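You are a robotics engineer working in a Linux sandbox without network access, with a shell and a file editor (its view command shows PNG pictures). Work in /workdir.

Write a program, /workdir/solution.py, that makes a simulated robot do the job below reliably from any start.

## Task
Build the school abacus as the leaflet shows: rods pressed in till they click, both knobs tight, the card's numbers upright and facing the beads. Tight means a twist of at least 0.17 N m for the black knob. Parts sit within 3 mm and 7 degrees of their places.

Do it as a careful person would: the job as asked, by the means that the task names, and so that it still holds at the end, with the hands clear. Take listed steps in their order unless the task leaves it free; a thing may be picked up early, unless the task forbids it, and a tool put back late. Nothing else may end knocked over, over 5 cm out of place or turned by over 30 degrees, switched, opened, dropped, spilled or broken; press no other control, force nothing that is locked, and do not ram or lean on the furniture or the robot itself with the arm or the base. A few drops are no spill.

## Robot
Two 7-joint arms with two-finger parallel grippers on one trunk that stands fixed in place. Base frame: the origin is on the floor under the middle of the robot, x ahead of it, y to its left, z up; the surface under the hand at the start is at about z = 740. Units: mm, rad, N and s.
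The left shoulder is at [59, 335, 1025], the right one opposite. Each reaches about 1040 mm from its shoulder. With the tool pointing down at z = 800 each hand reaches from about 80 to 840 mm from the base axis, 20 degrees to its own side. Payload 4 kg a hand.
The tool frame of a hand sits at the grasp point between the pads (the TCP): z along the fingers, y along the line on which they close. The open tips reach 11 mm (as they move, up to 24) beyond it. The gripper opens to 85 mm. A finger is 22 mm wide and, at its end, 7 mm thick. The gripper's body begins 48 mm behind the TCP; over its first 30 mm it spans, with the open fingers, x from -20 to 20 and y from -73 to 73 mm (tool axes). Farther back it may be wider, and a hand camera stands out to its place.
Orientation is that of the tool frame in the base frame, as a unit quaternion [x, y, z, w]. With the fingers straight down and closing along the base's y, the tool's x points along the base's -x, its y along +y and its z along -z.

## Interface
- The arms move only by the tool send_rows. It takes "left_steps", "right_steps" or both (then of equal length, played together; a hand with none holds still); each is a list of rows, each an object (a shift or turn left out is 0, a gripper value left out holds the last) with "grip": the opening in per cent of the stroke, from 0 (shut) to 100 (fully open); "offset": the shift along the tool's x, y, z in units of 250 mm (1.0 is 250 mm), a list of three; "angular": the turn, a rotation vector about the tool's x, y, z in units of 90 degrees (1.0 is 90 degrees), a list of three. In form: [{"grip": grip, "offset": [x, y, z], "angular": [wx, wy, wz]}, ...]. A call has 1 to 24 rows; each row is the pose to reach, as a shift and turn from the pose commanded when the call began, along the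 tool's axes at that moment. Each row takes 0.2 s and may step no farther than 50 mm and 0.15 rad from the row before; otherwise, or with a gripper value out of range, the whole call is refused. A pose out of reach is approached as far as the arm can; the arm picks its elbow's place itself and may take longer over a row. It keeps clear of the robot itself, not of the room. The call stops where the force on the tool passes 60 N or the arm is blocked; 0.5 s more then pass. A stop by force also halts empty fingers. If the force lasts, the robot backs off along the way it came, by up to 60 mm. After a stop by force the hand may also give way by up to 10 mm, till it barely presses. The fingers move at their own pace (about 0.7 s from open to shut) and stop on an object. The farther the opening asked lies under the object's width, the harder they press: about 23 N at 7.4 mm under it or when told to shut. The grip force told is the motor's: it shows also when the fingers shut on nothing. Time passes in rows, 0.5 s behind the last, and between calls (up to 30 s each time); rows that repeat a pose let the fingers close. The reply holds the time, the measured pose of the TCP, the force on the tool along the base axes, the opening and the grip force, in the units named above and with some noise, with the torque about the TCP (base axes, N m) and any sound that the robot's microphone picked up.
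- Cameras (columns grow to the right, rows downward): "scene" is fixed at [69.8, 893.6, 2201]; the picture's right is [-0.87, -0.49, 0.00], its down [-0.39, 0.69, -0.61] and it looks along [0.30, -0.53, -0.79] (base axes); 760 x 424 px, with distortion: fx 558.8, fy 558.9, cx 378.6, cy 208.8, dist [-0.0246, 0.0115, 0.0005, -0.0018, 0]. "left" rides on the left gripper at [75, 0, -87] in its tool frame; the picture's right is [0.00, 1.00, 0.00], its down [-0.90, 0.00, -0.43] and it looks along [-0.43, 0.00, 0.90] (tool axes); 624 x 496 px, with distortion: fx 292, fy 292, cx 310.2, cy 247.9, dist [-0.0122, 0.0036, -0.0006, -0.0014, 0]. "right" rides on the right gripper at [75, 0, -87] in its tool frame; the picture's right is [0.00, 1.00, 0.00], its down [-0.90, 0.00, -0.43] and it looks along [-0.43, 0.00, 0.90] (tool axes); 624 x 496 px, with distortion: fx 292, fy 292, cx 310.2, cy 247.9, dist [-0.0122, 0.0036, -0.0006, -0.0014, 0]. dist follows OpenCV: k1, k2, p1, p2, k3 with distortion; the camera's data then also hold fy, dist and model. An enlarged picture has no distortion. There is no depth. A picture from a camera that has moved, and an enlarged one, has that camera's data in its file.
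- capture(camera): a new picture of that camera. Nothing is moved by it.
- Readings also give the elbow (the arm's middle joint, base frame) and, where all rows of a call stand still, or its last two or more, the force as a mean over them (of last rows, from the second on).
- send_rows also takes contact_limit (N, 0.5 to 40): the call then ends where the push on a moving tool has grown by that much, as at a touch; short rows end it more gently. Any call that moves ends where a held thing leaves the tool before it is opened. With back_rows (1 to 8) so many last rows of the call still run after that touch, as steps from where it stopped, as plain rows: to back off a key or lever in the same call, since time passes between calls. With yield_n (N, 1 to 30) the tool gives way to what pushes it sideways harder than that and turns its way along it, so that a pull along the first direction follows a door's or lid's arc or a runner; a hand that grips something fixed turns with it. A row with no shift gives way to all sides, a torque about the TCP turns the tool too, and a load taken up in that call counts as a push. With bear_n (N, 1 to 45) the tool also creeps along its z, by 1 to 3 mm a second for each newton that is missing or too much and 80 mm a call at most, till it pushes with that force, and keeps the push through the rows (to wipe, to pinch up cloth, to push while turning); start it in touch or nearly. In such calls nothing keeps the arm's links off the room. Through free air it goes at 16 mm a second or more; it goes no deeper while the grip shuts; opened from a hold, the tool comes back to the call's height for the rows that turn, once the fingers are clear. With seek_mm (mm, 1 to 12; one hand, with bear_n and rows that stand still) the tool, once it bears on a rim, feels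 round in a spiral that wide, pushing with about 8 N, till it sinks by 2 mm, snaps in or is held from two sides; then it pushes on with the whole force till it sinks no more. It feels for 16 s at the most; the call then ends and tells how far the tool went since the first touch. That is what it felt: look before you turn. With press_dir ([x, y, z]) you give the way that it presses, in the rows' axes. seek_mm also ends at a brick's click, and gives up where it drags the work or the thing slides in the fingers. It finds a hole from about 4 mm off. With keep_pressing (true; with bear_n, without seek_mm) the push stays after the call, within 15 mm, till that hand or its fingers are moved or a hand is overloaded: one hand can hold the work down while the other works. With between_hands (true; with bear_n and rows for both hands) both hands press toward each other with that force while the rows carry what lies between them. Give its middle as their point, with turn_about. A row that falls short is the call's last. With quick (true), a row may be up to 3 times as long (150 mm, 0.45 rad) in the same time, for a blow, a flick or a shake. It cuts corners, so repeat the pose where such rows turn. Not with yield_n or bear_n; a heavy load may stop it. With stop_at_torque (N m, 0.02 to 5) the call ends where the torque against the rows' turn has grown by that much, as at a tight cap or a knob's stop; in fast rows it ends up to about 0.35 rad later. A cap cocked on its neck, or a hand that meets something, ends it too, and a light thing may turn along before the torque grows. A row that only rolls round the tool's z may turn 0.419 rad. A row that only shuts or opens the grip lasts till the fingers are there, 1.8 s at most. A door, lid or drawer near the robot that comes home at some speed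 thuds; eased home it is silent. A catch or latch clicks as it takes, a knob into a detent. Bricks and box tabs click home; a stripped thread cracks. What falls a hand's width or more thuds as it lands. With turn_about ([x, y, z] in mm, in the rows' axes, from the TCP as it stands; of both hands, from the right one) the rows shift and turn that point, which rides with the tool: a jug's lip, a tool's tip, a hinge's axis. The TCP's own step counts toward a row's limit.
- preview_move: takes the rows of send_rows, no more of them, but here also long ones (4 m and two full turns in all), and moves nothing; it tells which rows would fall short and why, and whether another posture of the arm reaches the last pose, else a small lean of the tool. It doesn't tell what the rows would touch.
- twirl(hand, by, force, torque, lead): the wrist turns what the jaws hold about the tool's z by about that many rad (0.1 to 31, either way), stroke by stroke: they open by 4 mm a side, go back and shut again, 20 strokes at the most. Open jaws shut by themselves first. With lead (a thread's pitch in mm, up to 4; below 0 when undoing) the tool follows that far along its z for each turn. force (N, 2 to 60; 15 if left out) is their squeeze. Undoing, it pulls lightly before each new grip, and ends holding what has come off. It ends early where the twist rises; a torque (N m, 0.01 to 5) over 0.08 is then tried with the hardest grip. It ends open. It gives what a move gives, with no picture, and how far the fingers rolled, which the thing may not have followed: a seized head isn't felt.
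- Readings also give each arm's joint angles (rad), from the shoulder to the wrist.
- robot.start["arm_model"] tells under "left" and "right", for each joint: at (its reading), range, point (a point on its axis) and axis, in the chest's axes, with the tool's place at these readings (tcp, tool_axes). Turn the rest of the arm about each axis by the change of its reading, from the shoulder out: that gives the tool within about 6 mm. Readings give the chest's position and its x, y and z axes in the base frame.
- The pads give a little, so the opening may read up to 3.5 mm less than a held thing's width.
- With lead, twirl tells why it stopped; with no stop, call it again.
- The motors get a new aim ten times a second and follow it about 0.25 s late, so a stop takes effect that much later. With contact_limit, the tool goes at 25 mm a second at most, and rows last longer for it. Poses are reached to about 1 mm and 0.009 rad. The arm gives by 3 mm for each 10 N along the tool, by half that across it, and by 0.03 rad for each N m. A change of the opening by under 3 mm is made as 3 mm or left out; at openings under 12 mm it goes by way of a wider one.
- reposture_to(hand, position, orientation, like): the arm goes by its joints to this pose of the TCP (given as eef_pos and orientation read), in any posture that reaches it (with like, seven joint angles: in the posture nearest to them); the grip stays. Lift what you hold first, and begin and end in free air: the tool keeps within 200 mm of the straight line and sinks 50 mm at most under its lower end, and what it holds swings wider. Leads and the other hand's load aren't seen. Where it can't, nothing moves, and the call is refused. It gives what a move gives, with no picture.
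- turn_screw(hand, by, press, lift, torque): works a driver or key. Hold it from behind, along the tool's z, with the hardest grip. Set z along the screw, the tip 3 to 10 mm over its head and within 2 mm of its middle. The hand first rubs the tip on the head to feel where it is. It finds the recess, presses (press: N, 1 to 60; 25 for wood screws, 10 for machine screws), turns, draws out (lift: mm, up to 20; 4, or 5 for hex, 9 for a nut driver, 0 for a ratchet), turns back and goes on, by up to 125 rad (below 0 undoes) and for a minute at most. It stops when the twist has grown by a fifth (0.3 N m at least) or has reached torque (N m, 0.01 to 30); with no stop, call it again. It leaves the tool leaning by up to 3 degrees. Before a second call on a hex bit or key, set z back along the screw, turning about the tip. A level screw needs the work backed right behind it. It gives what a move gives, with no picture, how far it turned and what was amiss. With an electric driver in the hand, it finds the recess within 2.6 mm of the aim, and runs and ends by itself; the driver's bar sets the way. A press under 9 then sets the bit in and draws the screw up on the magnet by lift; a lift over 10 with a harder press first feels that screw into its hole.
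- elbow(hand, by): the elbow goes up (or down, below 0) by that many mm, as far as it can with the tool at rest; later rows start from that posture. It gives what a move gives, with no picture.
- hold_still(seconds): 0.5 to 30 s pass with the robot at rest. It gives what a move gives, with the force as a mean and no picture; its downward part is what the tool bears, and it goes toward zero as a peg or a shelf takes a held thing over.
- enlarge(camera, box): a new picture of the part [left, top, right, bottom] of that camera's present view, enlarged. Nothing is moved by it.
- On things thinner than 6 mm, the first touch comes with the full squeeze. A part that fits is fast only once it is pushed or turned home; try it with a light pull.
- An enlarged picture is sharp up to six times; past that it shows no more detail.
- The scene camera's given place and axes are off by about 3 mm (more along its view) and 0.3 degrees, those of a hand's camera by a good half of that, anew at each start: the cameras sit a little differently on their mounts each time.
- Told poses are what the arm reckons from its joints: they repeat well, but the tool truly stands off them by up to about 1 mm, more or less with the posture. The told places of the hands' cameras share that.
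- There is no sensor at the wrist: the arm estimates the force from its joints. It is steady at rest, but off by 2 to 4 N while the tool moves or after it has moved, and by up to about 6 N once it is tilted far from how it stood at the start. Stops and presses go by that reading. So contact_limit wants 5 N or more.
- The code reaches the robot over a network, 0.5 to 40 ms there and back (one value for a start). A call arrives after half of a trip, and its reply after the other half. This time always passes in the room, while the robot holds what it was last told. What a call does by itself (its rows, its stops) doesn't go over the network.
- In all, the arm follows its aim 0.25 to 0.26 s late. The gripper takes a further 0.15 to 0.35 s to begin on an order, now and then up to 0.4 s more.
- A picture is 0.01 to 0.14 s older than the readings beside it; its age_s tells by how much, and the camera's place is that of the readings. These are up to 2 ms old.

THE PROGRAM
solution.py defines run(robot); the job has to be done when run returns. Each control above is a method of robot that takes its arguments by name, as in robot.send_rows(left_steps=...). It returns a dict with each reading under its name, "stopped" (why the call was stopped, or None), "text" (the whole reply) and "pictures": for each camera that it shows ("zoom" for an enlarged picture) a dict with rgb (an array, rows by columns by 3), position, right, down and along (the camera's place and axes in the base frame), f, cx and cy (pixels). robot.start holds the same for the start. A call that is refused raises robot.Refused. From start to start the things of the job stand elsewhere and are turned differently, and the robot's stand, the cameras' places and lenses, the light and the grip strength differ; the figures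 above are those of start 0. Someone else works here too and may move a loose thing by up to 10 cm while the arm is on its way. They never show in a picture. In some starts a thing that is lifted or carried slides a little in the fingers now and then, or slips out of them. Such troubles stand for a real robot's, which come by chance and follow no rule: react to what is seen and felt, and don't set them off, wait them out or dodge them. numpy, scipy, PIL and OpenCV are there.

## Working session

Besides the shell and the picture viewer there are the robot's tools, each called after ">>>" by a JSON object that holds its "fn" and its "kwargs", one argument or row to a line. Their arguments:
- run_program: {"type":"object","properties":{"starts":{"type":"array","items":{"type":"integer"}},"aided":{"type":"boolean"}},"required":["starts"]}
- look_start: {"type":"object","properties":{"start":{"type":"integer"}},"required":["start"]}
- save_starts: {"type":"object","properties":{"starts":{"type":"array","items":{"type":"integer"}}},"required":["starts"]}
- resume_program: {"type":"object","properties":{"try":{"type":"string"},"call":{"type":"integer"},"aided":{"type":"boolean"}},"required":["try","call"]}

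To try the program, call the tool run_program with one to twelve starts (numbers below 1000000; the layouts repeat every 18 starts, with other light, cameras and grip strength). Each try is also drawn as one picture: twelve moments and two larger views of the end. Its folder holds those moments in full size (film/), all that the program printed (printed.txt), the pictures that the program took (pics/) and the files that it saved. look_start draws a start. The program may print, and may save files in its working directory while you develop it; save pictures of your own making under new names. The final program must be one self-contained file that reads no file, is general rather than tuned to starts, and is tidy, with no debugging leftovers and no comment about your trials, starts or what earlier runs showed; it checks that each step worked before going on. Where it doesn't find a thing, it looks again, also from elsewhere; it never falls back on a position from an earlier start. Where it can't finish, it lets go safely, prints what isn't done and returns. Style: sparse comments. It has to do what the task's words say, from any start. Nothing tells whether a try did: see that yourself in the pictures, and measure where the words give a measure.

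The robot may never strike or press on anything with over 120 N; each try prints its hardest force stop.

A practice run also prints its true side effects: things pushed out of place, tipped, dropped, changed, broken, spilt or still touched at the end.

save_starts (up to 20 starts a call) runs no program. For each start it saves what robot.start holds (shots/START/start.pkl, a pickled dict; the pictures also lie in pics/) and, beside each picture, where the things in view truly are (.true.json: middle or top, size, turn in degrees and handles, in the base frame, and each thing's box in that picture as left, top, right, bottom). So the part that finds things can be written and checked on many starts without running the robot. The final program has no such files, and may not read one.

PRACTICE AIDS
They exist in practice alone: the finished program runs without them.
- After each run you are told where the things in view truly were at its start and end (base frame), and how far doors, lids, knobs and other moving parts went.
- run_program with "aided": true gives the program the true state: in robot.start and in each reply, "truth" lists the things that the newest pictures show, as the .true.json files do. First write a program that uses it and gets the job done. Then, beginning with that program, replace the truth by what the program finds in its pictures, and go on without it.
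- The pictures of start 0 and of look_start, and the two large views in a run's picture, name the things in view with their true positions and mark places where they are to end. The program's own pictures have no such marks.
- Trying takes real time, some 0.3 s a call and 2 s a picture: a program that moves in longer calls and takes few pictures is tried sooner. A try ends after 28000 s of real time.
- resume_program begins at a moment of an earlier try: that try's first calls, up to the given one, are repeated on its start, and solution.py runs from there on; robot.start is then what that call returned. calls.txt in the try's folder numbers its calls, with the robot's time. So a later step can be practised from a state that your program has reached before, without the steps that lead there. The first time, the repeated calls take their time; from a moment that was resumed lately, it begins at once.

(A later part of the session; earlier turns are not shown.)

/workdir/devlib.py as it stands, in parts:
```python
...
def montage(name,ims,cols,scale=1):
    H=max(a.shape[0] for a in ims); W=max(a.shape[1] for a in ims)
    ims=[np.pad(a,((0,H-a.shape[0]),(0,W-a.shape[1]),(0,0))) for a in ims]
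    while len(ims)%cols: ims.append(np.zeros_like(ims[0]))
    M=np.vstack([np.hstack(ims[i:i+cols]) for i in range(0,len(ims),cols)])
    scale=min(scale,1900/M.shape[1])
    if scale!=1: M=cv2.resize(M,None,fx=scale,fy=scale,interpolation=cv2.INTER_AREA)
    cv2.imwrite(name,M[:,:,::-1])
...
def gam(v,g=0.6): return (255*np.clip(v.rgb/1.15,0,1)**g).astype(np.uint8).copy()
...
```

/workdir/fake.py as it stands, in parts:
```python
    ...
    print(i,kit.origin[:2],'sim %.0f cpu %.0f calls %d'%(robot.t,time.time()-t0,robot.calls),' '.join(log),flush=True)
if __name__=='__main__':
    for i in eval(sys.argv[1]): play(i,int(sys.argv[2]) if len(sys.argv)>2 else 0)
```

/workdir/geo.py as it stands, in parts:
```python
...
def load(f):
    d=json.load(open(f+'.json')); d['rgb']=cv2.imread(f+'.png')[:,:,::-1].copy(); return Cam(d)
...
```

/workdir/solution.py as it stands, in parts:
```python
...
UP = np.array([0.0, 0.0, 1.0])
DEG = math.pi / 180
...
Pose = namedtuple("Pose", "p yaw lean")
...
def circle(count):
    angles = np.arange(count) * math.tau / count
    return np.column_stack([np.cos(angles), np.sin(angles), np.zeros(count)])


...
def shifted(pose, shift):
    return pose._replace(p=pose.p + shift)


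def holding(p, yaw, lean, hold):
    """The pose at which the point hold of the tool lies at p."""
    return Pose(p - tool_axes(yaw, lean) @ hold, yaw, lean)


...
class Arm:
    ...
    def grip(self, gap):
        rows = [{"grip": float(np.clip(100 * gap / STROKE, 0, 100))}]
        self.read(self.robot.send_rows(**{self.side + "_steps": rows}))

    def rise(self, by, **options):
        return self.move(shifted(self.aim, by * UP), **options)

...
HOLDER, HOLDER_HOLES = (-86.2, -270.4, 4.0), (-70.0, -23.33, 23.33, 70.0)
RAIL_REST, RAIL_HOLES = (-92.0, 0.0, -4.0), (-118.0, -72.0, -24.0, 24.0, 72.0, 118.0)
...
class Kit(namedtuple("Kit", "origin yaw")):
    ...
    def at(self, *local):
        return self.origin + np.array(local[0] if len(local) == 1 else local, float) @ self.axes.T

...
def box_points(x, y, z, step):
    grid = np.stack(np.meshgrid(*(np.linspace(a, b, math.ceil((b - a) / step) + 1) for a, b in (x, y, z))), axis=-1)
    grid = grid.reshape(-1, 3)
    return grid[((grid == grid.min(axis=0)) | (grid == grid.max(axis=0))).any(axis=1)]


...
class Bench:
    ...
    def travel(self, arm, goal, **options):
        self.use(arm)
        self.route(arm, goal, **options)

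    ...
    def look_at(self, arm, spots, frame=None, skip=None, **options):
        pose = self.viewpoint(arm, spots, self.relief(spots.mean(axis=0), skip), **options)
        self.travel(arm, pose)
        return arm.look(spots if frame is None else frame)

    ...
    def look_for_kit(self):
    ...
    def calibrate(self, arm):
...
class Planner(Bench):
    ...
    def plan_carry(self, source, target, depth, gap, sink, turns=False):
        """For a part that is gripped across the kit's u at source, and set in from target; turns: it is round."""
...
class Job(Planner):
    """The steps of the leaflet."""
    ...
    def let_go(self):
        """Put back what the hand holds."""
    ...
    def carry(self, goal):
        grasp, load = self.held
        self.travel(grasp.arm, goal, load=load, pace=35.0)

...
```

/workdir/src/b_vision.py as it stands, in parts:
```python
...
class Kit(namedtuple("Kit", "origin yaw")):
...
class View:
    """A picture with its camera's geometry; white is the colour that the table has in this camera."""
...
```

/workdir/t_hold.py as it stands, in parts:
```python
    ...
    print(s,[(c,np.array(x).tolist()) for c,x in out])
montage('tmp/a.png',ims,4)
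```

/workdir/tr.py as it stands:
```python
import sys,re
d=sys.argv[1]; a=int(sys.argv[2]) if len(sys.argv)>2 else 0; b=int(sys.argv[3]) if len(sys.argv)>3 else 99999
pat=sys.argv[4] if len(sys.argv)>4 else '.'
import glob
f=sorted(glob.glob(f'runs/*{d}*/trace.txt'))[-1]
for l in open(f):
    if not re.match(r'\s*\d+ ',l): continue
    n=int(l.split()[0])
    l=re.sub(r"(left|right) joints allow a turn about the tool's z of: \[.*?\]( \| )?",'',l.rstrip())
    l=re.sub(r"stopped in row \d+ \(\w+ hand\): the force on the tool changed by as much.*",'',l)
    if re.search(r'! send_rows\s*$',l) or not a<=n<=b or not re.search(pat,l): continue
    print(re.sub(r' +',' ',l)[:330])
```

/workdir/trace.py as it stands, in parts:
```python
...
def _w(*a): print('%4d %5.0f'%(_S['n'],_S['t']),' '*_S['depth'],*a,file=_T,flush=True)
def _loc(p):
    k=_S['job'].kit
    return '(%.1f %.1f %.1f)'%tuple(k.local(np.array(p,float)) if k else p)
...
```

```bash
cd /workdir && cut -c1-200 runs/012_start0/printed.txt | head -24; cat > tl.py <<'E'
from devlib import *
def tlog(d):
    f=sorted(glob.glob(f'runs/*{d}*/log.pkl'))[-1]; L=pickle.load(open(f,'rb')); out={}
    for e in L:
        e['picture']['rgb']=cv2.imdecode(e['picture']['rgb'],1)
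        e['view']=View(e['picture'],e['white'],*e['eye']); e['kit']=e['kit'] and Kit(*e['kit']); out[e['no']]=e
    return out
def show(d,nos,cols=4,scale=0.6,name='tmp/a.png'):
    L=tlog(d); ims=[]
    for n in nos:
        im=gam(L[n]['view']); cv2.putText(im,str(n),(5,25),0,0.9,(255,0,255),2); ims.append(im)
    montage(name,ims,cols,scale)
if __name__=='__main__': show(sys.argv[1],eval(sys.argv[2]),*map(eval,sys.argv[3:]))
E
python3 tr.py 016_start19 330 431 "track|pic" | cut -c1-120 | tail -8; python3 tl.py 016_start19 "[106,111,116,120,347,352,333,422]" 2>&1 | tail -1
```

```text
[]
roll 2.8 s j7 1.48 r [ 552.4 -176.8  886.5] e [0. 0. 0.] F [-0.3  0.6 -2.3] M [0.03, -0.15, 0.01] gap 34.5 0.0 
 r [ 552.1 -177.1  887.6] e [-0.3 -0.3  1.1] F [ 0.7 -1.  -2. ] M [0.03, -0.14, -0.08] gap 24.4 22.5 
roll 7.6 s j7 -2.08 r [ 551.9 -176.7  887.7] e [0. 0. 0.] F [ 1.4 -1.2 -2. ] M [0.09, 0.2, 0.1] gap 24.4 22.5 
[]
roll 4.6 s j7 1.52 r [ 552.5 -176.3  888.1] e [0. 0. 0.] F [-1.3  0.9 -2.1] M [0.11, -0.06, -0.02] gap 34.1 0.1 
226.5
roll 2.7 s j7 0.62 r [ 552.  -176.9  887.6] e [0. 0. 0.] F [-1.2 -1.3 -0.4] M [0.27, -0.17, -0.04] gap 24.8 20.2 stopped in row 5 (right hand): the torque grew by the amount asked; the commanded pose 
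[([551.0, -177.0, 869.0], [25.0, 25.0, 18.0], 150.0, 0)]
roll 4.6 s j7 3.06 r [ 551.6 -177.1  887.4] e [0. 0. 0.] F [-0.3  0.1 -1. ] M [0.16, -0.11, -0.05] gap 34.1 0.1 right hand out of reach, approached as far as the arm can: row 9 (row 9: joint 6, 7 at i
236.0
roll 4.3 s j7 -0.21 r [ 551.9 -177.   887.9] e [0. 0. 0.] F [ 0.5 -2.  -2.3] M [0.04, -0.13, -0.13] gap 24.8 20.6 
[]
roll 5.1 s j7 3.06 r [ 551.9 -177.1  887.2] e [0. 0. 0.] F [ 0.6  0.9 -1.2] M [0.08, 0.13, -0.03] gap 34.1 0.0 
247.7
132.8887424468994
 374 857 track pic374 -> knob(56.4 -235.4 -13.0) t0/0 0.50 d=[ 0.5 -0.7 0. ]
 388 881 fit_thing pic384 -> knob(-100.1 -10.8 -13.0) t0/0
 390 885 orient = left pic390 [601.35 -60.89 774.07] 0.04
 392 889 track pic392 -> knob(-100.0 -9.6 -13.0) t0/0 0.41 d=[-0.4 0.4 0. ]
 398 900 track pic398 -> knob(-1.8 117.4 110.7) t3/173 0.69 d=[-1.8 0.2 -0.4]
 414 1102 orient = right pic414 [601.51 -61.67 774.04] 0.03
 416 1104 find_card pic416 -> K(96.3 -269.5 90.4) 0.06
 430 1130 find_card pic430 -> K(43.1 -0.1 99.0) 0.04
KeyError: 347
```

```bash
cd /workdir && python3 -c "
from tl import *
L=tlog('016_start19'); print([n for n in L if n>320])
k=[n for n in L if n>320]
show('016_start19',[106,111,116,120,392,398]+[n for n in k if 329<n<335][:1]+[n for n in k if 419<n<426][:1],4,0.65)"
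```

```text
[321, 325, 327, 333, 340, 342, 344, 346, 348, 353, 368, 370, 372, 374, 384, 386, 388, 390, 392, 398, 414, 416, 422, 430]
```

View /workdir/tmp/a.png

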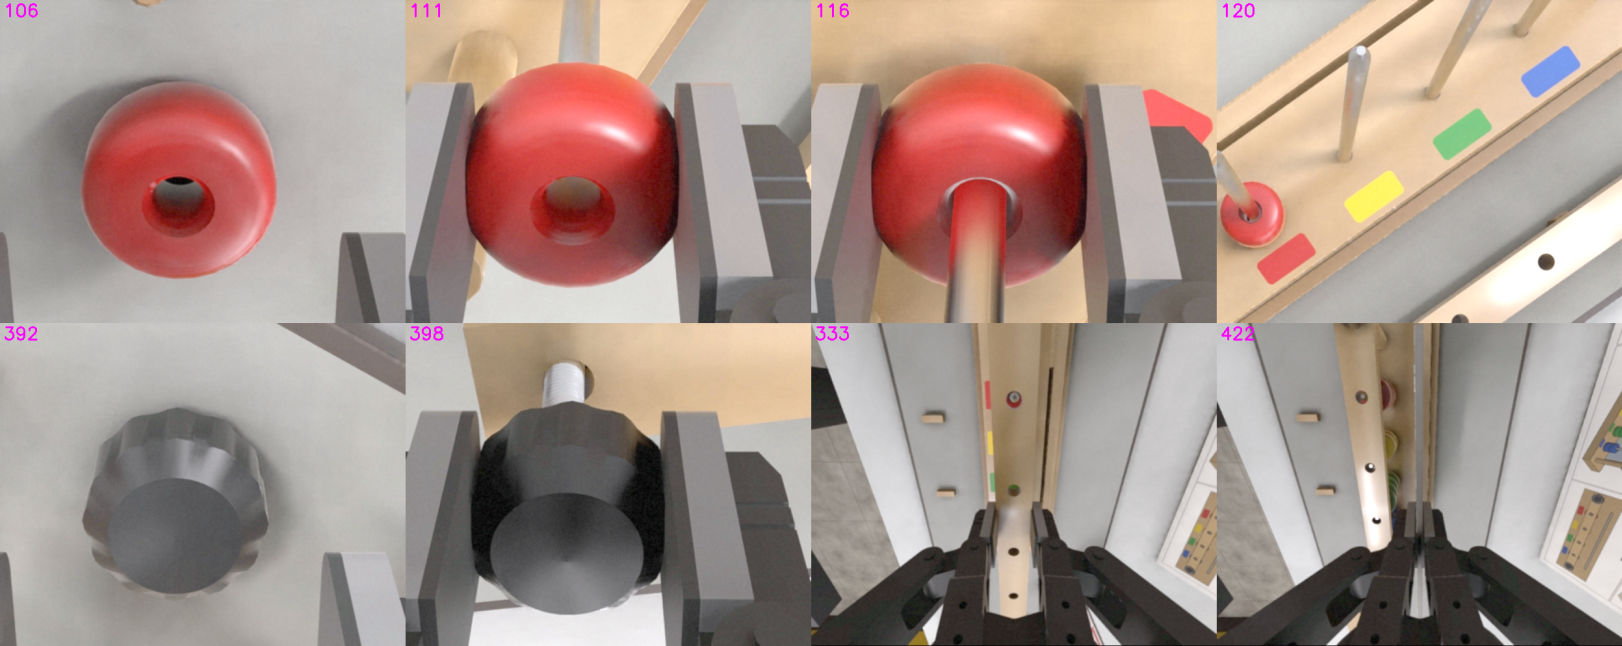

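```bash
cd /workdir && cat > exp_slip.py <<'E'


def run(robot):
    J=Job(robot); J.look_for_kit(); arm=J.right; J.calibrate(arm); kit=J.kit
    def truth(name,near):
        for cam in (arm.side,'scene'):
            r=robot.capture(camera=cam); v=View(r['pictures'][cam],arm.white,arm.eye_turn,arm.eye_shift)
            T=[t for t in r['truth'] if name in t['name']]
            if T and (name!='rod' or len(T)==3 or cam=='scene' or min(np.linalg.norm(near-t['centre']) for t in T)<40): return T
        return []
    def cycle(name,src,depth,gap,width,outline,mid):
        _,g,_,_=J.plan_carry(src,Kit(kit.at(-60,-200,200),kit.yaw),depth,gap,0)
        g=g._replace(arm=arm,pose=holding(src.origin,90*DEG,0.0,g.hold))
        J.travel(arm,shifted(g.pose,40*UP),gap=gap); J.take(g,width,outline,34)
        off=mid-arm.aim.p+34*UP; out=[]
        try:
            for goal in (Pose(kit.at(-60,-60,220),90*DEG,0.0),shifted(g.pose,70*UP)):
                J.carry(goal); T=truth(name,arm.p+off)
                t=min(T,key=lambda t:np.linalg.norm(arm.p+off-t['centre'])) if T else None
                out.append(t and (np.round(t['centre']-arm.p-off).astype(int).tolist(),t['tilt']))
                if t and np.linalg.norm(t['centre']-arm.p-off)>4: _w('SLID',name,out)
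        except Trouble:
            robot.hold_still(seconds=2); T=truth(name,np.zeros(3))
            _w('DROP',name,out,_loc(arm.p),[(_loc(t['centre']),t['tilt'],t['yaw']) for t in T])
            J.held=None; arm.grip(40)
            for t in T:
                if t['tilt']>20 or name!='rod':
                    poses=[]; p=np.array(t['centre'])
                    if p[2]>700:
                        for k in range(2): J.look_at(arm,p+55*circle(8),unlike=poses); poses.append(arm.aim)
            return False
        _w('OK',name,out)
        s=-out[-1][0][2] if out[-1] else 0
        J.held=(J.held[0]._replace(pose=shifted(J.held[0].pose,max(s-1,0)*UP)),J.held[1]); J.let_go(); arm.rise(40)
        return True
    H=Kit(kit.at(HOLDER),kit.yaw); holes=list(HOLDER_HOLES[1:])
    def rod(k):
        if not holes: return
        h=holes[k%len(holes)]
        if not cycle('rod',Kit(H.at(0.7,h,52),H.yaw),8,24,6,H.at(box_points((-4,4),(h-4,h+4),(-56,66),8)),H.at(0.7,h,20)): holes.remove(h)
    alive={'card':True,'rail':True}
    def card():
        if not alive['card']: return
        c=Kit(kit.at(92,-270,90.7),kit.yaw); J.card='at rest'
        take=J.take
        def tk(*a): take(*a); J.card='in hand'
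        J.take=tk
        try: alive['card']=cycle('card',Kit(c.at(-2.5,0,-10),c.yaw),12,26,3,c.at(box_points((-5,0),(-95,95),(-132.7,12.3),8)),kit.at(89.5,-270,40.5))
        finally: J.take=take; J.card='at rest'
    def rail():
        if not alive['rail']: return
        r=Kit(kit.at(RAIL_REST),kit.yaw)
        alive['rail']=cycle('rail',Kit(r.at(0,0,-5),r.yaw),17,40,22,r.at(box_points((-11,11),(-132,132),(-20,0),8)),r.at(0,0,-5))
    for k in range(3):
        for f in (lambda:rod(2*k),card,rail,lambda:rod(2*k+1)):
            try: f()
            except Trouble as e: _w('TROUBLE',e); J.held=None; arm.grip(40); arm.rise(40)
E
cat src/*.py exp_slip.py trace.py > solution.py
```

```text
(no output)
```

>>> {"fn": "run_program", "kwargs": {
  "starts": [23,24,25,26,27,28,30,33],
  "aided": true
}}

```text
start 23: the program ran to its end; ended at 247 s after 151 calls; force stops 0; side effects: none; picture: runs/017_start23/film.png
truly, at the start (base frame, mm): red bead middle [657.0, 223.0, 759.0], turned -155.0 degrees; red bead middle [709.0, 447.0, 753.0], turned -83.0 degrees; red bead middle [472.0, 327.0, 759.0], turned -169.0 degrees; yellow bead middle [566.0, 535.0, 753.0], turned 178.0 degrees; yellow bead middle [544.0, 320.0, 759.0], turned -5.0 degrees; green bead middle [698.0, 530.0, 752.0], turned -120.0 degrees; green bead middle [639.0, 502.0, 759.0], turned 107.0 degrees; green bead middle [398.0, 313.0, 747.0], turned 99.0 degrees; green bead middle [639.0, 351.0, 759.0], turned -26.0 degrees; blue bead middle [388.0, 202.0, 747.0], turned -61.0 degrees; blue bead middle [514.0, 532.0, 752.0], turned 107.0 degrees; top rail middle [460.0, 140.0, 765.0], turned -90.0 degrees; number card middle [643.0, -130.0, 814.0], turned -90.0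 degrees; steel rod middle [466.0, -61.0, 798.0], turned -90.0 degrees; steel rod middle [466.0, -107.0, 798.0], turned -90.0 degrees; steel rod middle [466.0, -154.0, 798.0], turned -90.0 degrees
truly, at the end (base frame, mm): red bead middle [657.0, 223.0, 759.0], turned -155.0 degrees; red bead middle [709.0, 447.0, 753.0], turned -82.0 degrees; red bead middle [472.0, 327.0, 759.0], turned -169.0 degrees; yellow bead middle [566.0, 535.0, 753.0], turned 178.0 degrees; yellow bead middle [544.0, 320.0, 759.0], turned -5.0 degrees; green bead middle [698.0, 530.0, 752.0], turned -120.0 degrees; green bead middle [639.0, 502.0, 759.0], turned 107.0 degrees; green bead middle [398.0, 313.0, 747.0], turned 99.0 degrees; green bead middle [639.0, 351.0, 759.0], turned -26.0 degrees; blue bead middle [388.0, 202.0, 747.0], turned -61.0 degrees; blue bead middle [514.0, 532.0, 752.0], turned 107.0 degrees; top rail middle [460.0, 139.0, 765.0], turned -90.0 degrees; number card middle [570.0, -132.0, 767.0], turned -93.0 degrees; steel rod middle [466.0, -62.0, 798.0], turned -86.0 degrees; steel rod middle [466.0, -106.0, 798.0], turned -89.0 degrees; steel rod middle [467.0, -152.0, 798.0], turned -76.0 degrees
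real 477 sim 247.3 calls 151

start 24: the program ran to its end; ended at 256 s after 155 calls; force stops 0; side effects: none; picture: runs/017_start24/film.png
truly, at the start (base frame, mm): red bead middle [606.0, 497.0, 759.0], turned 81.0 degrees; red bead middle [771.0, 492.0, 747.0], turned -155.0 degrees; red bead middle [527.0, 558.0, 747.0], turned 63.0 degrees; yellow bead middle [448.0, 466.0, 747.0], turned 68.0 degrees; yellow bead middle [733.0, 117.0, 759.0], turned -175.0 degrees; green bead middle [768.0, 363.0, 747.0], turned -169.0 degrees; green bead middle [708.0, 481.0, 759.0], turned 11.0 degrees; green bead middle [737.0, 216.0, 759.0], turned -162.0 degrees; green bead middle [458.0, 367.0, 753.0], turned -77.0 degrees; blue bead middle [459.0, 326.0, 752.0], turned -40.0 degrees; blue bead middle [654.0, 374.0, 759.0], turned 96.0 degrees; top rail middle [510.0, 140.0, 765.0], turned -90.0 degrees; number card middle [693.0, -130.0, 814.0], turned -90.0 degrees; steel rod middle [516.0, -61.0, 798.0], turned -90.0 degrees; steel rod middle [516.0, -107.0, 798.0], turned -90.0 degrees; steel rod middle [516.0, -154.0, 798.0], turned -90.0 degrees
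truly, at the end (base frame, mm): red bead middle [606.0, 497.0, 759.0], turned 81.0 degrees; red bead middle [771.0, 492.0, 747.0], turned -155.0 degrees; red bead middle [527.0, 558.0, 747.0], turned 63.0 degrees; yellow bead middle [448.0, 466.0, 747.0], turned 68.0 degrees; yellow bead middle [733.0, 117.0, 759.0], turned -175.0 degrees; green bead middle [768.0, 363.0, 747.0], turned -169.0 degrees; green bead middle [708.0, 481.0, 759.0], turned 11.0 degrees; green bead middle [737.0, 216.0, 759.0], turned -162.0 degrees; green bead middle [458.0, 367.0, 753.0], turned -77.0 degrees; blue bead middle [459.0, 325.0, 752.0], turned -40.0 degrees; blue bead middle [654.0, 374.0, 759.0], turned 96.0 degrees; top rail middle [508.0, 140.0, 765.0], turned -90.0 degrees; number card middle [685.0, -130.0, 814.0], turned -90.0 degrees; steel rod middle [516.0, -62.0, 798.0], turned -90.0 degrees; steel rod middle [516.0, -109.0, 798.0], turned -90.0 degrees; steel rod middle [515.0, -156.0, 798.0], turned -75.0 degrees
real 493 sim 256.5 calls 155

start 25: the program ran to its end; ended at 255 s after 157 calls; force stops 0; side effects: none; picture: runs/017_start25/film.png
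truly, at the start (base frame, mm): red bead middle [590.0, 489.0, 747.0], turned -120.0 degrees; red bead middle [766.0, 309.0, 747.0], turned 118.0 degrees; red bead middle [452.0, 258.0, 747.0], turned 110.0 degrees; yellow bead middle [634.0, 331.0, 759.0], turned 12.0 degrees; yellow bead middle [664.0, 483.0, 753.0], turned 12.0 degrees; green bead middle [805.0, 395.0, 747.0], turned 142.0 degrees; green bead middle [662.0, 280.0, 759.0], turned -31.0 degrees; green bead middle [506.0, 395.0, 759.0], turned 113.0 degrees; green bead middle [450.0, 457.0, 747.0], turned -21.0 degrees; blue bead middle [731.0, 49.0, 759.0], turned 98.0 degrees; blue bead middle [687.0, 369.0, 759.0], turned 159.0 degrees; top rail middle [510.0, 90.0, 765.0], turned -90.0 degrees; number card middle [693.0, -180.0, 814.0], turned -90.0 degrees; steel rod middle [516.0, -111.0, 798.0], turned -90.0 degrees; steel rod middle [516.0, -157.0, 798.0], turned -90.0 degrees; steel rod middle [516.0, -204.0, 798.0], turned -90.0 degrees
truly, at the end (base frame, mm): red bead middle [590.0, 489.0, 747.0], turned -120.0 degrees; red bead middle [766.0, 309.0, 747.0], turned 118.0 degrees; red bead middle [452.0, 258.0, 747.0], turned 110.0 degrees; yellow bead middle [634.0, 331.0, 759.0], turned 12.0 degrees; yellow bead middle [664.0, 483.0, 753.0], turned 12.0 degrees; green bead middle [805.0, 395.0, 747.0], turned 142.0 degrees; green bead middle [662.0, 280.0, 759.0], turned -31.0 degrees; green bead middle [506.0, 395.0, 759.0], turned 113.0 degrees; green bead middle [450.0, 457.0, 747.0], turned -21.0 degrees; blue bead middle [731.0, 49.0, 759.0], turned 98.0 degrees; blue bead middle [687.0, 369.0, 759.0], turned 159.0 degrees; top rail middle [509.0, 90.0, 765.0], turned -90.0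 degrees; number card middle [685.0, -180.0, 814.0], turned -90.0 degrees; steel rod middle [516.0, -112.0, 798.0], turned -90.0 degrees; steel rod middle [516.0, -155.0, 798.0], turned -92.0 degrees; steel rod middle [516.0, -206.0, 798.0], turned -91.0 degrees
real 482 sim 254.8 calls 157

start 26: the program ran to its end; ended at 249 s after 155 calls; force stops 0; side effects: none; picture: runs/017_start26/film.png
truly, at the start (base frame, mm): red bead middle [403.0, 22.0, 747.0], turned 143.0 degrees; red bead middle [726.0, 124.0, 747.0], turned 30.0 degrees; red bead middle [492.0, 338.0, 747.0], turned 62.0 degrees; yellow bead middle [518.0, 288.0, 759.0], turned -149.0 degrees; yellow bead middle [439.0, 208.0, 759.0], turned -14.0 degrees; green bead middle [738.0, 218.0, 747.0], turned -133.0 degrees; green bead middle [436.0, 357.0, 747.0], turned 53.0 degrees; green bead middle [648.0, 292.0, 759.0], turned -101.0 degrees; green bead middle [584.0, 354.0, 747.0], turned -109.0 degrees; blue bead middle [409.0, 290.0, 752.0], turned 107.0 degrees; blue bead middle [643.0, 134.0, 759.0], turned -57.0 degrees; top rail middle [460.0, -60.0, 765.0], turned -90.0 degrees; number card middle [643.0, -330.0, 814.0], turned -90.0 degrees; steel rod middle [467.0, -261.0, 798.0], turned -90.0 degrees; steel rod middle [467.0, -307.0, 798.0], turned -90.0 degrees; steel rod middle [467.0, -354.0, 798.0], turned -90.0 degrees
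truly, at the end (base frame, mm): red bead middle [403.0, 22.0, 747.0], turned 143.0 degrees; red bead middle [726.0, 124.0, 747.0], turned 30.0 degrees; red bead middle [492.0, 338.0, 747.0], turned 62.0 degrees; yellow bead middle [518.0, 288.0, 759.0], turned -149.0 degrees; yellow bead middle [439.0, 208.0, 759.0], turned -14.0 degrees; green bead middle [738.0, 218.0, 747.0], turned -133.0 degrees; green bead middle [436.0, 357.0, 747.0], turned 53.0 degrees; green bead middle [648.0, 292.0, 759.0], turned -101.0 degrees; green bead middle [584.0, 354.0, 747.0], turned -109.0 degrees; blue bead middle [409.0, 290.0, 752.0], turned 108.0 degrees; blue bead middle [643.0, 134.0, 759.0], turned -57.0 degrees; top rail middle [460.0, -60.0, 765.0], turned -90.0 degrees; number card middle [635.0, -329.0, 814.0], turned -90.0 degrees; steel rod middle [466.0, -262.0, 798.0], turned -90.0 degrees; steel rod middle [466.0, -309.0, 798.0], turned -90.0 degrees; steel rod middle [466.0, -352.0, 798.0], turned -97.0 degrees
real 479 sim 249.0 calls 155

start 27: the program ran to its end; ended at 226 s after 145 calls; force stops 0; side effects: none; picture: runs/017_start27/film.png
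truly, at the start (base frame, mm): red bead middle [672.0, 79.0, 759.0], turned 95.0 degrees; red bead middle [665.0, 145.0, 759.0], turned -90.0 degrees; red bead middle [548.0, 333.0, 753.0], turned -4.0 degrees; yellow bead middle [675.0, 8.0, 759.0], turned 32.0 degrees; yellow bead middle [611.0, 365.0, 747.0], turned -2.0 degrees; green bead middle [715.0, 251.0, 747.0], turned 136.0 degrees; green bead middle [402.0, 260.0, 747.0], turned -52.0 degrees; green bead middle [412.0, 91.0, 753.0], turned 143.0 degrees; green bead middle [620.0, 118.0, 759.0], turned 6.0 degrees; blue bead middle [620.0, 218.0, 759.0], turned 64.0 degrees; blue bead middle [433.0, 318.0, 759.0], turned 158.0 degrees; top rail middle [460.0, -60.0, 765.0], turned -90.0 degrees; number card middle [643.0, -330.0, 814.0], turned -90.0 degrees; steel rod middle [467.0, -261.0, 798.0], turned -90.0 degrees; steel rod middle [467.0, -307.0, 798.0], turned -90.0 degrees; steel rod middle [467.0, -354.0, 798.0], turned -90.0 degrees
truly, at the end (base frame, mm): red bead middle [672.0, 79.0, 759.0], turned 95.0 degrees; red bead middle [665.0, 145.0, 759.0], turned -90.0 degrees; red bead middle [548.0, 333.0, 753.0], turned -4.0 degrees; yellow bead middle [675.0, 8.0, 759.0], turned 32.0 degrees; yellow bead middle [611.0, 365.0, 747.0], turned -2.0 degrees; green bead middle [715.0, 251.0, 747.0], turned 136.0 degrees; green bead middle [402.0, 260.0, 747.0], turned -52.0 degrees; green bead middle [412.0, 91.0, 753.0], turned 144.0 degrees; green bead middle [620.0, 118.0, 759.0], turned 6.0 degrees; blue bead middle [620.0, 218.0, 759.0], turned 64.0 degrees; blue bead middle [433.0, 318.0, 759.0], turned 158.0 degrees; top rail middle [461.0, -59.0, 765.0], turned -90.0 degrees;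 number card middle [694.0, -333.0, 761.0], turned -66.0 degrees; steel rod middle [466.0, -260.0, 798.0], turned -90.0 degrees; steel rod middle [466.0, -308.0, 798.0], turned -90.0 degrees; steel rod middle [466.0, -352.0, 798.0], turned -91.0 degrees
real 422 sim 226.0 calls 145

start 28: the program ran to its end; ended at 258 s after 161 calls; force stops 0; side effects: none; picture: runs/017_start28/film.png
truly, at the start (base frame, mm): red bead middle [614.0, 495.0, 747.0], turned -177.0 degrees; red bead middle [732.0, 265.0, 747.0], turned 8.0 degrees; red bead middle [494.0, 377.0, 759.0], turned 148.0 degrees; yellow bead middle [513.0, 259.0, 759.0], turned -147.0 degrees; yellow bead middle [713.0, 71.0, 753.0], turned 85.0 degrees; green bead middle [722.0, 443.0, 747.0], turned 74.0 degrees; green bead middle [508.0, 468.0, 759.0], turned -25.0 degrees; green bead middle [408.0, 146.0, 752.0], turned 109.0 degrees; green bead middle [460.0, 498.0, 747.0], turned -171.0 degrees; blue bead middle [593.0, 449.0, 759.0], turned -79.0 degrees; blue bead middle [697.0, 155.0, 759.0], turned -63.0 degrees; top rail middle [460.0, 90.0, 765.0], turned -90.0 degrees; number card middle [643.0, -180.0, 814.0], turned -90.0 degrees; steel rod middle [466.0, -111.0, 798.0], turned -90.0 degrees; steel rod middle [466.0, -157.0, 798.0], turned -90.0 degrees; steel rod middle [466.0, -204.0, 798.0], turned -90.0 degrees
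truly, at the end (base frame, mm): red bead middle [614.0, 495.0, 747.0], turned -177.0 degrees; red bead middle [732.0, 265.0, 747.0], turned 8.0 degrees; red bead middle [494.0, 377.0, 759.0], turned 148.0 degrees; yellow bead middle [513.0, 259.0, 759.0], turned -147.0 degrees; yellow bead middle [713.0, 71.0, 753.0], turned 85.0 degrees; green bead middle [722.0, 443.0, 747.0], turned 74.0 degrees; green bead middle [508.0, 468.0, 759.0], turned -25.0 degrees; green bead middle [408.0, 146.0, 752.0], turned 109.0 degrees; green bead middle [460.0, 498.0, 747.0], turned -171.0 degrees; blue bead middle [593.0, 449.0, 759.0], turned -79.0 degrees; blue bead middle [697.0, 155.0, 759.0], turned -63.0 degrees; top rail middle [460.0, 91.0, 765.0], turned -90.0 degrees; number card middle [569.0, -177.0, 768.0], turned -88.0 degrees; steel rod middle [466.0, -110.0, 798.0], turned -90.0 degrees; steel rod middle [466.0, -155.0, 798.0], turned -91.0 degrees; steel rod middle [466.0, -206.0, 798.0], turned -89.0 degrees
real 533 sim 257.6 calls 161

start 30: the program ran to its end; ended at 218 s after 145 calls; force stops 0; side effects: none; picture: runs/017_start30/film.png
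truly, at the start (base frame, mm): red bead middle [707.0, 263.0, 759.0], turned 39.0 degrees; red bead middle [720.0, 323.0, 759.0], turned -132.0 degrees; red bead middle [589.0, 348.0, 759.0], turned 121.0 degrees; yellow bead middle [520.0, 254.0, 759.0], turned 76.0 degrees; yellow bead middle [668.0, 357.0, 759.0], turned -46.0 degrees; green bead middle [772.0, 349.0, 747.0], turned 83.0 degrees; green bead middle [497.0, 498.0, 747.0], turned 124.0 degrees; green bead middle [599.0, 402.0, 759.0], turned 57.0 degrees; green bead middle [458.0, 275.0, 752.0], turned 4.0 degrees; blue bead middle [703.0, 160.0, 759.0], turned -109.0 degrees; blue bead middle [621.0, 504.0, 747.0], turned -46.0 degrees; top rail middle [510.0, 90.0, 765.0], turned -90.0 degrees; number card middle [693.0, -180.0, 814.0], turned -90.0 degrees; steel rod middle [517.0, -111.0, 798.0], turned -90.0 degrees; steel rod middle [517.0, -157.0, 798.0], turned -90.0 degrees; steel rod middle [517.0, -204.0, 798.0], turned -90.0 degrees
truly, at the end (base frame, mm): red bead middle [707.0, 263.0, 759.0], turned 39.0 degrees; red bead middle [720.0, 323.0, 759.0], turned -132.0 degrees; red bead middle [589.0, 348.0, 759.0], turned 121.0 degrees; yellow bead middle [520.0, 254.0, 759.0], turned 76.0 degrees; yellow bead middle [668.0, 357.0, 759.0], turned -46.0 degrees; green bead middle [772.0, 349.0, 747.0], turned 83.0 degrees; green bead middle [497.0, 498.0, 747.0], turned 124.0 degrees; green bead middle [599.0, 402.0, 759.0], turned 57.0 degrees; green bead middle [458.0, 275.0, 752.0], turned 5.0 degrees; blue bead middle [703.0, 160.0, 759.0], turned -109.0 degrees; blue bead middle [621.0, 504.0, 747.0], turned -46.0 degrees; top rail middle [510.0, 90.0, 765.0], turned -90.0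 degrees; number card middle [623.0, -179.0, 765.0], turned -90.0 degrees; steel rod middle [516.0, -111.0, 798.0], turned -89.0 degrees; steel rod middle [516.0, -155.0, 798.0], turned -97.0 degrees; steel rod middle [516.0, -203.0, 798.0], turned -79.0 degrees
real 443 sim 218.4 calls 145

start 33: the program ran to its end; ended at 207 s after 131 calls; force stops 0; side effects: none; picture: runs/017_start33/film.png
truly, at the start (base frame, mm): red bead middle [549.0, 511.0, 747.0], turned 131.0 degrees; red bead middle [770.0, 259.0, 759.0], turned -141.0 degrees; red bead middle [649.0, 458.0, 759.0], turned 97.0 degrees; yellow bead middle [796.0, 72.0, 759.0], turned -147.0 degrees; yellow bead middle [608.0, 286.0, 759.0], turned 27.0 degrees; green bead middle [783.0, 337.0, 759.0], turned 96.0 degrees; green bead middle [635.0, 381.0, 759.0], turned 81.0 degrees; green bead middle [506.0, 297.0, 751.0], turned 55.0 degrees; green bead middle [712.0, 366.0, 759.0], turned -56.0 degrees; blue bead middle [760.0, 119.0, 759.0], turned -89.0 degrees; blue bead middle [719.0, 442.0, 759.0], turned -132.0 degrees; top rail middle [560.0, 90.0, 765.0], turned -90.0 degrees; number card middle [743.0, -180.0, 814.0], turned -90.0 degrees; steel rod middle [567.0, -111.0, 798.0], turned -90.0 degrees; steel rod middle [567.0, -157.0, 798.0], turned -90.0 degrees; steel rod middle [567.0, -204.0, 798.0], turned -90.0 degrees
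truly, at the end (base frame, mm): red bead middle [549.0, 511.0, 747.0], turned 131.0 degrees; red bead middle [770.0, 259.0, 759.0], turned -141.0 degrees; red bead middle [649.0, 458.0, 759.0], turned 97.0 degrees; yellow bead middle [608.0, 286.0, 759.0], turned 27.0 degrees; green bead middle [783.0, 337.0, 759.0], turned 96.0 degrees; green bead middle [635.0, 381.0, 759.0], turned 81.0 degrees; green bead middle [506.0, 297.0, 751.0], turned 55.0 degrees; green bead middle [712.0, 366.0, 759.0], turned -56.0 degrees; blue bead middle [719.0, 442.0, 759.0], turned -132.0 degrees; top rail middle [560.0, 91.0, 765.0], turned -90.0 degrees; number card middle [741.0, -177.0, 814.0], turned -90.0 degrees; steel rod middle [566.0, -112.0, 798.0], turned -77.0 degrees; steel rod middle [566.0, -158.0, 798.0], turned -77.0 degrees; steel rod middle [566.0, -206.0, 798.0], turned -88.0 degrees; steel rod middle [567.0, -251.0, 798.0], turned -90.0 degrees; black knob middle [611.0, -95.0, 761.0], turned 86.0 degrees
real 437 sim 207.2 calls 131
```

```bash
cd /workdir && ls && wc -l src/*.py && for s in 23 24 25 26 27 28 30 33; do echo "== $s"; python3 tr.py 017_start$s 0 999 "OK|SLID|DROP|TROUBLE|left the tool|heard" | cut -c1-220 | head -40; done
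```

```text
dev.py
dev2.py
devlib.py
exp.py
exp_slip.py
fake.py
geo.py
mont.py
old
pics
runs
shots
solution.py
src
start0
t_cal.py
t_card.py
t_fit.py
t_hold.py
t_knob.py
t_ov.py
tl.py
tmp
tr.py
trace.py
  204 src/a_motion.py
  179 src/b_vision.py
  108 src/b_vision2.py
  120 src/b_vision3.py
   60 src/c_room.py
  212 src/d_bench.py
  126 src/e_plan.py
  324 src/f_job.py
 1333 total
== 23
 19 37 OK rod [([1, 0, 0], 1), ([0, 0, 0], 1)]
 33 65 OK card [([1, -1, 0], 0), ([0, -1, 0], 0)]
 46 83 OK rail [([0, 1, 0], 0), ([1, 0, -1], 0)]
 58 102 OK rod [([0, 0, -1], 0), ([0, 1, -1], 0)]
 71 121 OK rod [([0, 0, 0], 1), ([1, 0, -1], 1)]
 80 139 TROUBLE the grip missed
 90 154 OK rail [([0, 0, 0], 0), ([1, 0, -1], 0)]
 102 173 OK rod [([1, 0, 0], 0), ([1, 0, -1], 0)]
 115 192 OK rod [([0, 1, 0], 0), ([0, 1, 1], 0)]
 125 210 TROUBLE the grip missed
 135 224 OK rail [([1, -1, -1], 0), ([1, -1, 0], 0)]
 147 241 OK rod [([1, -1, 0], 1), ([0, -1, -1], 1)]
== 24
 19 36 OK rod [([0, -1, -1], 0), ([-1, -1, -1], 1)]
 31 56 OK card [([-1, 0, 0], 0), ([-1, 0, 1], 0)]
 43 74 OK rail [([0, -1, -1], 0), ([0, -1, -1], 0)]
 55 94 OK rod [([0, 0, -1], 0), ([0, 0, -1], 0)]
 67 110 OK rod [([0, -1, -1], 1), ([0, 0, -1], 1)]
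 79 132 OK card [([0, 0, 0], 0), ([0, 0, 0], 0)]
 91 151 OK rail [([0, -1, -1], 0), ([0, -1, -1], 0)]
 103 170 OK rod [([0, 0, -1], 0), ([0, 0, -1], 0)]
 115 187 OK rod [([-1, -2, -1], 4), ([0, -2, -1], 4)]
 127 210 OK card [([0, -1, -1], 0), ([0, -1, -1], 0)]
 139 230 OK rail [([0, 0, -1], 0), ([0, -1, -1], 0)]
 151 250 OK rod [([-1, -2, -1], 3), ([0, -2, 0], 3)]
== 25
 19 39 OK rod [([0, -1, 0], 0), ([0, -1, 0], 0)]
 31 62 OK card [([0, -1, -1], 0), ([0, 0, -1], 0)]
 43 80 OK rail [([0, 0, 0], 0), ([0, 0, 0], 0)]
 55 97 OK rod [([0, 0, -1], 0), ([0, 0, 0], 0)]
 67 114 OK rod [([0, -1, -1], 1), ([0, 0, 0], 1)]
 79 137 OK card [([0, 0, -1], 0), ([0, -1, -1], 0)]
 92 156 OK rail [([-1, 0, 0], 0), ([0, -1, -1], 0)]
 104 176 OK rod [([0, -2, -1], 2), ([0, -2, -1], 2)]
 116 193 OK rod [([0, 2, -1], 3), ([0, 2, 0], 2)]
 128 213 OK card [([0, 0, -1], 0), ([0, 0, -1], 0)]
 141 231 OK rail [([-1, 0, 0], 0), ([-1, -1, 0], 0)]
 153 248 OK rod [([0, -2, 0], 2), ([0, -2, -1], 2)]
== 26
 18 32 OK rod [([0, -2, 1], 0), ([0, -1, 1], 0)]
 30 52 OK card [([0, 1, 1], 0), ([0, 0, 0], 0)]
 42 70 OK rail [([1, -1, 1], 0), ([1, -1, 0], 0)]
 54 87 OK rod [([0, 0, -1], 1), ([0, -1, 0], 1)]
 66 105 OK rod [([0, 0, 0], 1), ([0, 0, 0], 1)]
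 78 126 OK card [([1, 1, 0], 0), ([0, 0, -1], 0)]
 90 147 OK rail [([0, -1, 0], 0), ([0, -1, 1], 0)]
 102 166 OK rod [([0, 0, 0], 0), ([0, -1, -1], 0)]
 114 183 OK rod [([0, 0, 0], 0), ([0, 0, 1], 0)]
 126 203 OK card [([0, 1, -3], 0), ([0, 0, -3], 0)]
 139 225 OK rail [([0, 0, 0], 0), ([0, 0, 0], 0)]
 151 243 OK rod [([0, -1, 1], 2), ([0, -1, 0], 2)]
== 27
 18 31 OK rod [([0, -2, 0], 1), ([0, -1, 0], 1)]
 31 52 OK card [([1, -1, 0], 0), ([0, 0, 0], 0)]
 44 71 OK rail [([0, 0, -1], 0), ([0, 1, 0], 0)]
 56 88 OK rod [([0, -1, 0], 1), ([0, -1, -1], 1)]
 69 109 OK rod [([0, -1, 1], 1), ([0, -1, 0], 1)]
 77 122 TROUBLE the grip missed
 87 136 OK rail [([0, 0, 0], 0), ([0, 0, 0], 0)]
 99 156 OK rod [([0, 0, 0], 0), ([0, 0, 0], 0)]
 111 173 OK rod [([0, -1, 0], 1), ([0, -1, 0], 1)]
 119 186 TROUBLE the grip missed
 129 200 OK rail [([0, 0, -1], 0), ([0, 0, 0], 0)]
 141 220 OK rod [([0, 0, 0], 0), ([-1, 0, 0], 0)]
== 28
 20 36 OK rod [([0, 0, 0], 0), ([0, 0, 0], 1)]
 32 56 OK card [([0, 1, 0], 0), ([0, 1, 1], 0)]
 45 74 OK rail [([1, 0, 0], 0), ([-1, 0, 1], 0)]
 57 93 OK rod [([0, 0, 0], 0), ([0, 0, 0], 0)]
 69 111 OK rod [([0, 0, 0], 1), ([0, 0, -1], 1)]
 81 132 OK card [([0, 3, 0], 0), ([1, 2, -1], 0)]
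 94 151 OK rail [([0, 0, 0], 0), ([1, 0, -1], 0)]
 106 169 OK rod [([0, -2, 1], 2), ([1, -1, 1], 2)]
 118 188 OK rod [([0, 3, 0], 2), ([1, 2, 0], 2)]
 132 214 OK card [([0, 2, 1], 0), ([1, 2, 0], 0)]
 145 234 OK rail [([0, 1, 0], 0), ([0, 2, 0], 0)]
 157 252 OK rod [([0, 1, 0], 0), ([0, 1, 0], 0)]
== 30
 18 30 OK rod [([0, -1, 0], 0), ([1, -1, 1], 0)]
 30 51 SLID card [([0, 1, -6], 1)]
 32 54 SLID card [([0, 1, -6], 1), ([1, 1, -6], 1)]
 32 54 OK card [([0, 1, -6], 1), ([1, 1, -6], 1)]
 45 72 OK rail [([0, 0, 0], 0), ([0, 1, 0], 0)]
 57 90 OK rod [([0, 0, 1], 0), ([0, 0, 0], 0)]
 69 106 OK rod [([0, -1, 1], 1), ([0, -1, 1], 2)]
 77 119 TROUBLE the grip missed
 87 133 OK rail [([0, 0, 1], 0), ([0, 1, 0], 0)]
 99 151 OK rod [([0, 0, 1], 0), ([1, 1, 1], 0)]
 111 168 OK rod [([0, 2, 0], 3), ([0, 1, 1], 3)]
 119 181 TROUBLE the grip missed
 129 194 OK rail [([0, 1, -2], 0), ([0, 1, -2], 0)]
 141 212 OK rod [([0, -1, 0], 2), ([1, -1, 0], 2)]
== 33
 18 31 OK rod [([0, -1, 0], 1), ([1, -2, -1], 0)]
 29 50 DROP card [] (88.3 -269.8 179.7) [('(89.1 -270.7 125.9)', 0, -90.0)]
 42 69 OK rail [([0, -1, 0], 0), ([0, -1, 0], 0)]
 54 89 OK rod [([0, -2, 0], 1), ([1, -3, 0], 1)]
 66 107 OK rod [([0, -2, 0], 1), ([1, -2, 0], 1)]
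 78 125 OK rail [([0, -2, 0], 0), ([1, -1, 0], 0)]
 90 144 OK rod [([0, -2, 0], 2), ([0, -2, 1], 2)]
 102 160 OK rod [([1, -2, 0], 2), ([0, -2, 1], 2)]
 114 177 OK rail [([1, 0, 0], 0), ([0, 0, 0], 0)]
 126 198 OK rod [([0, -2, -1], 3), ([1, -3, 0], 3)]
```

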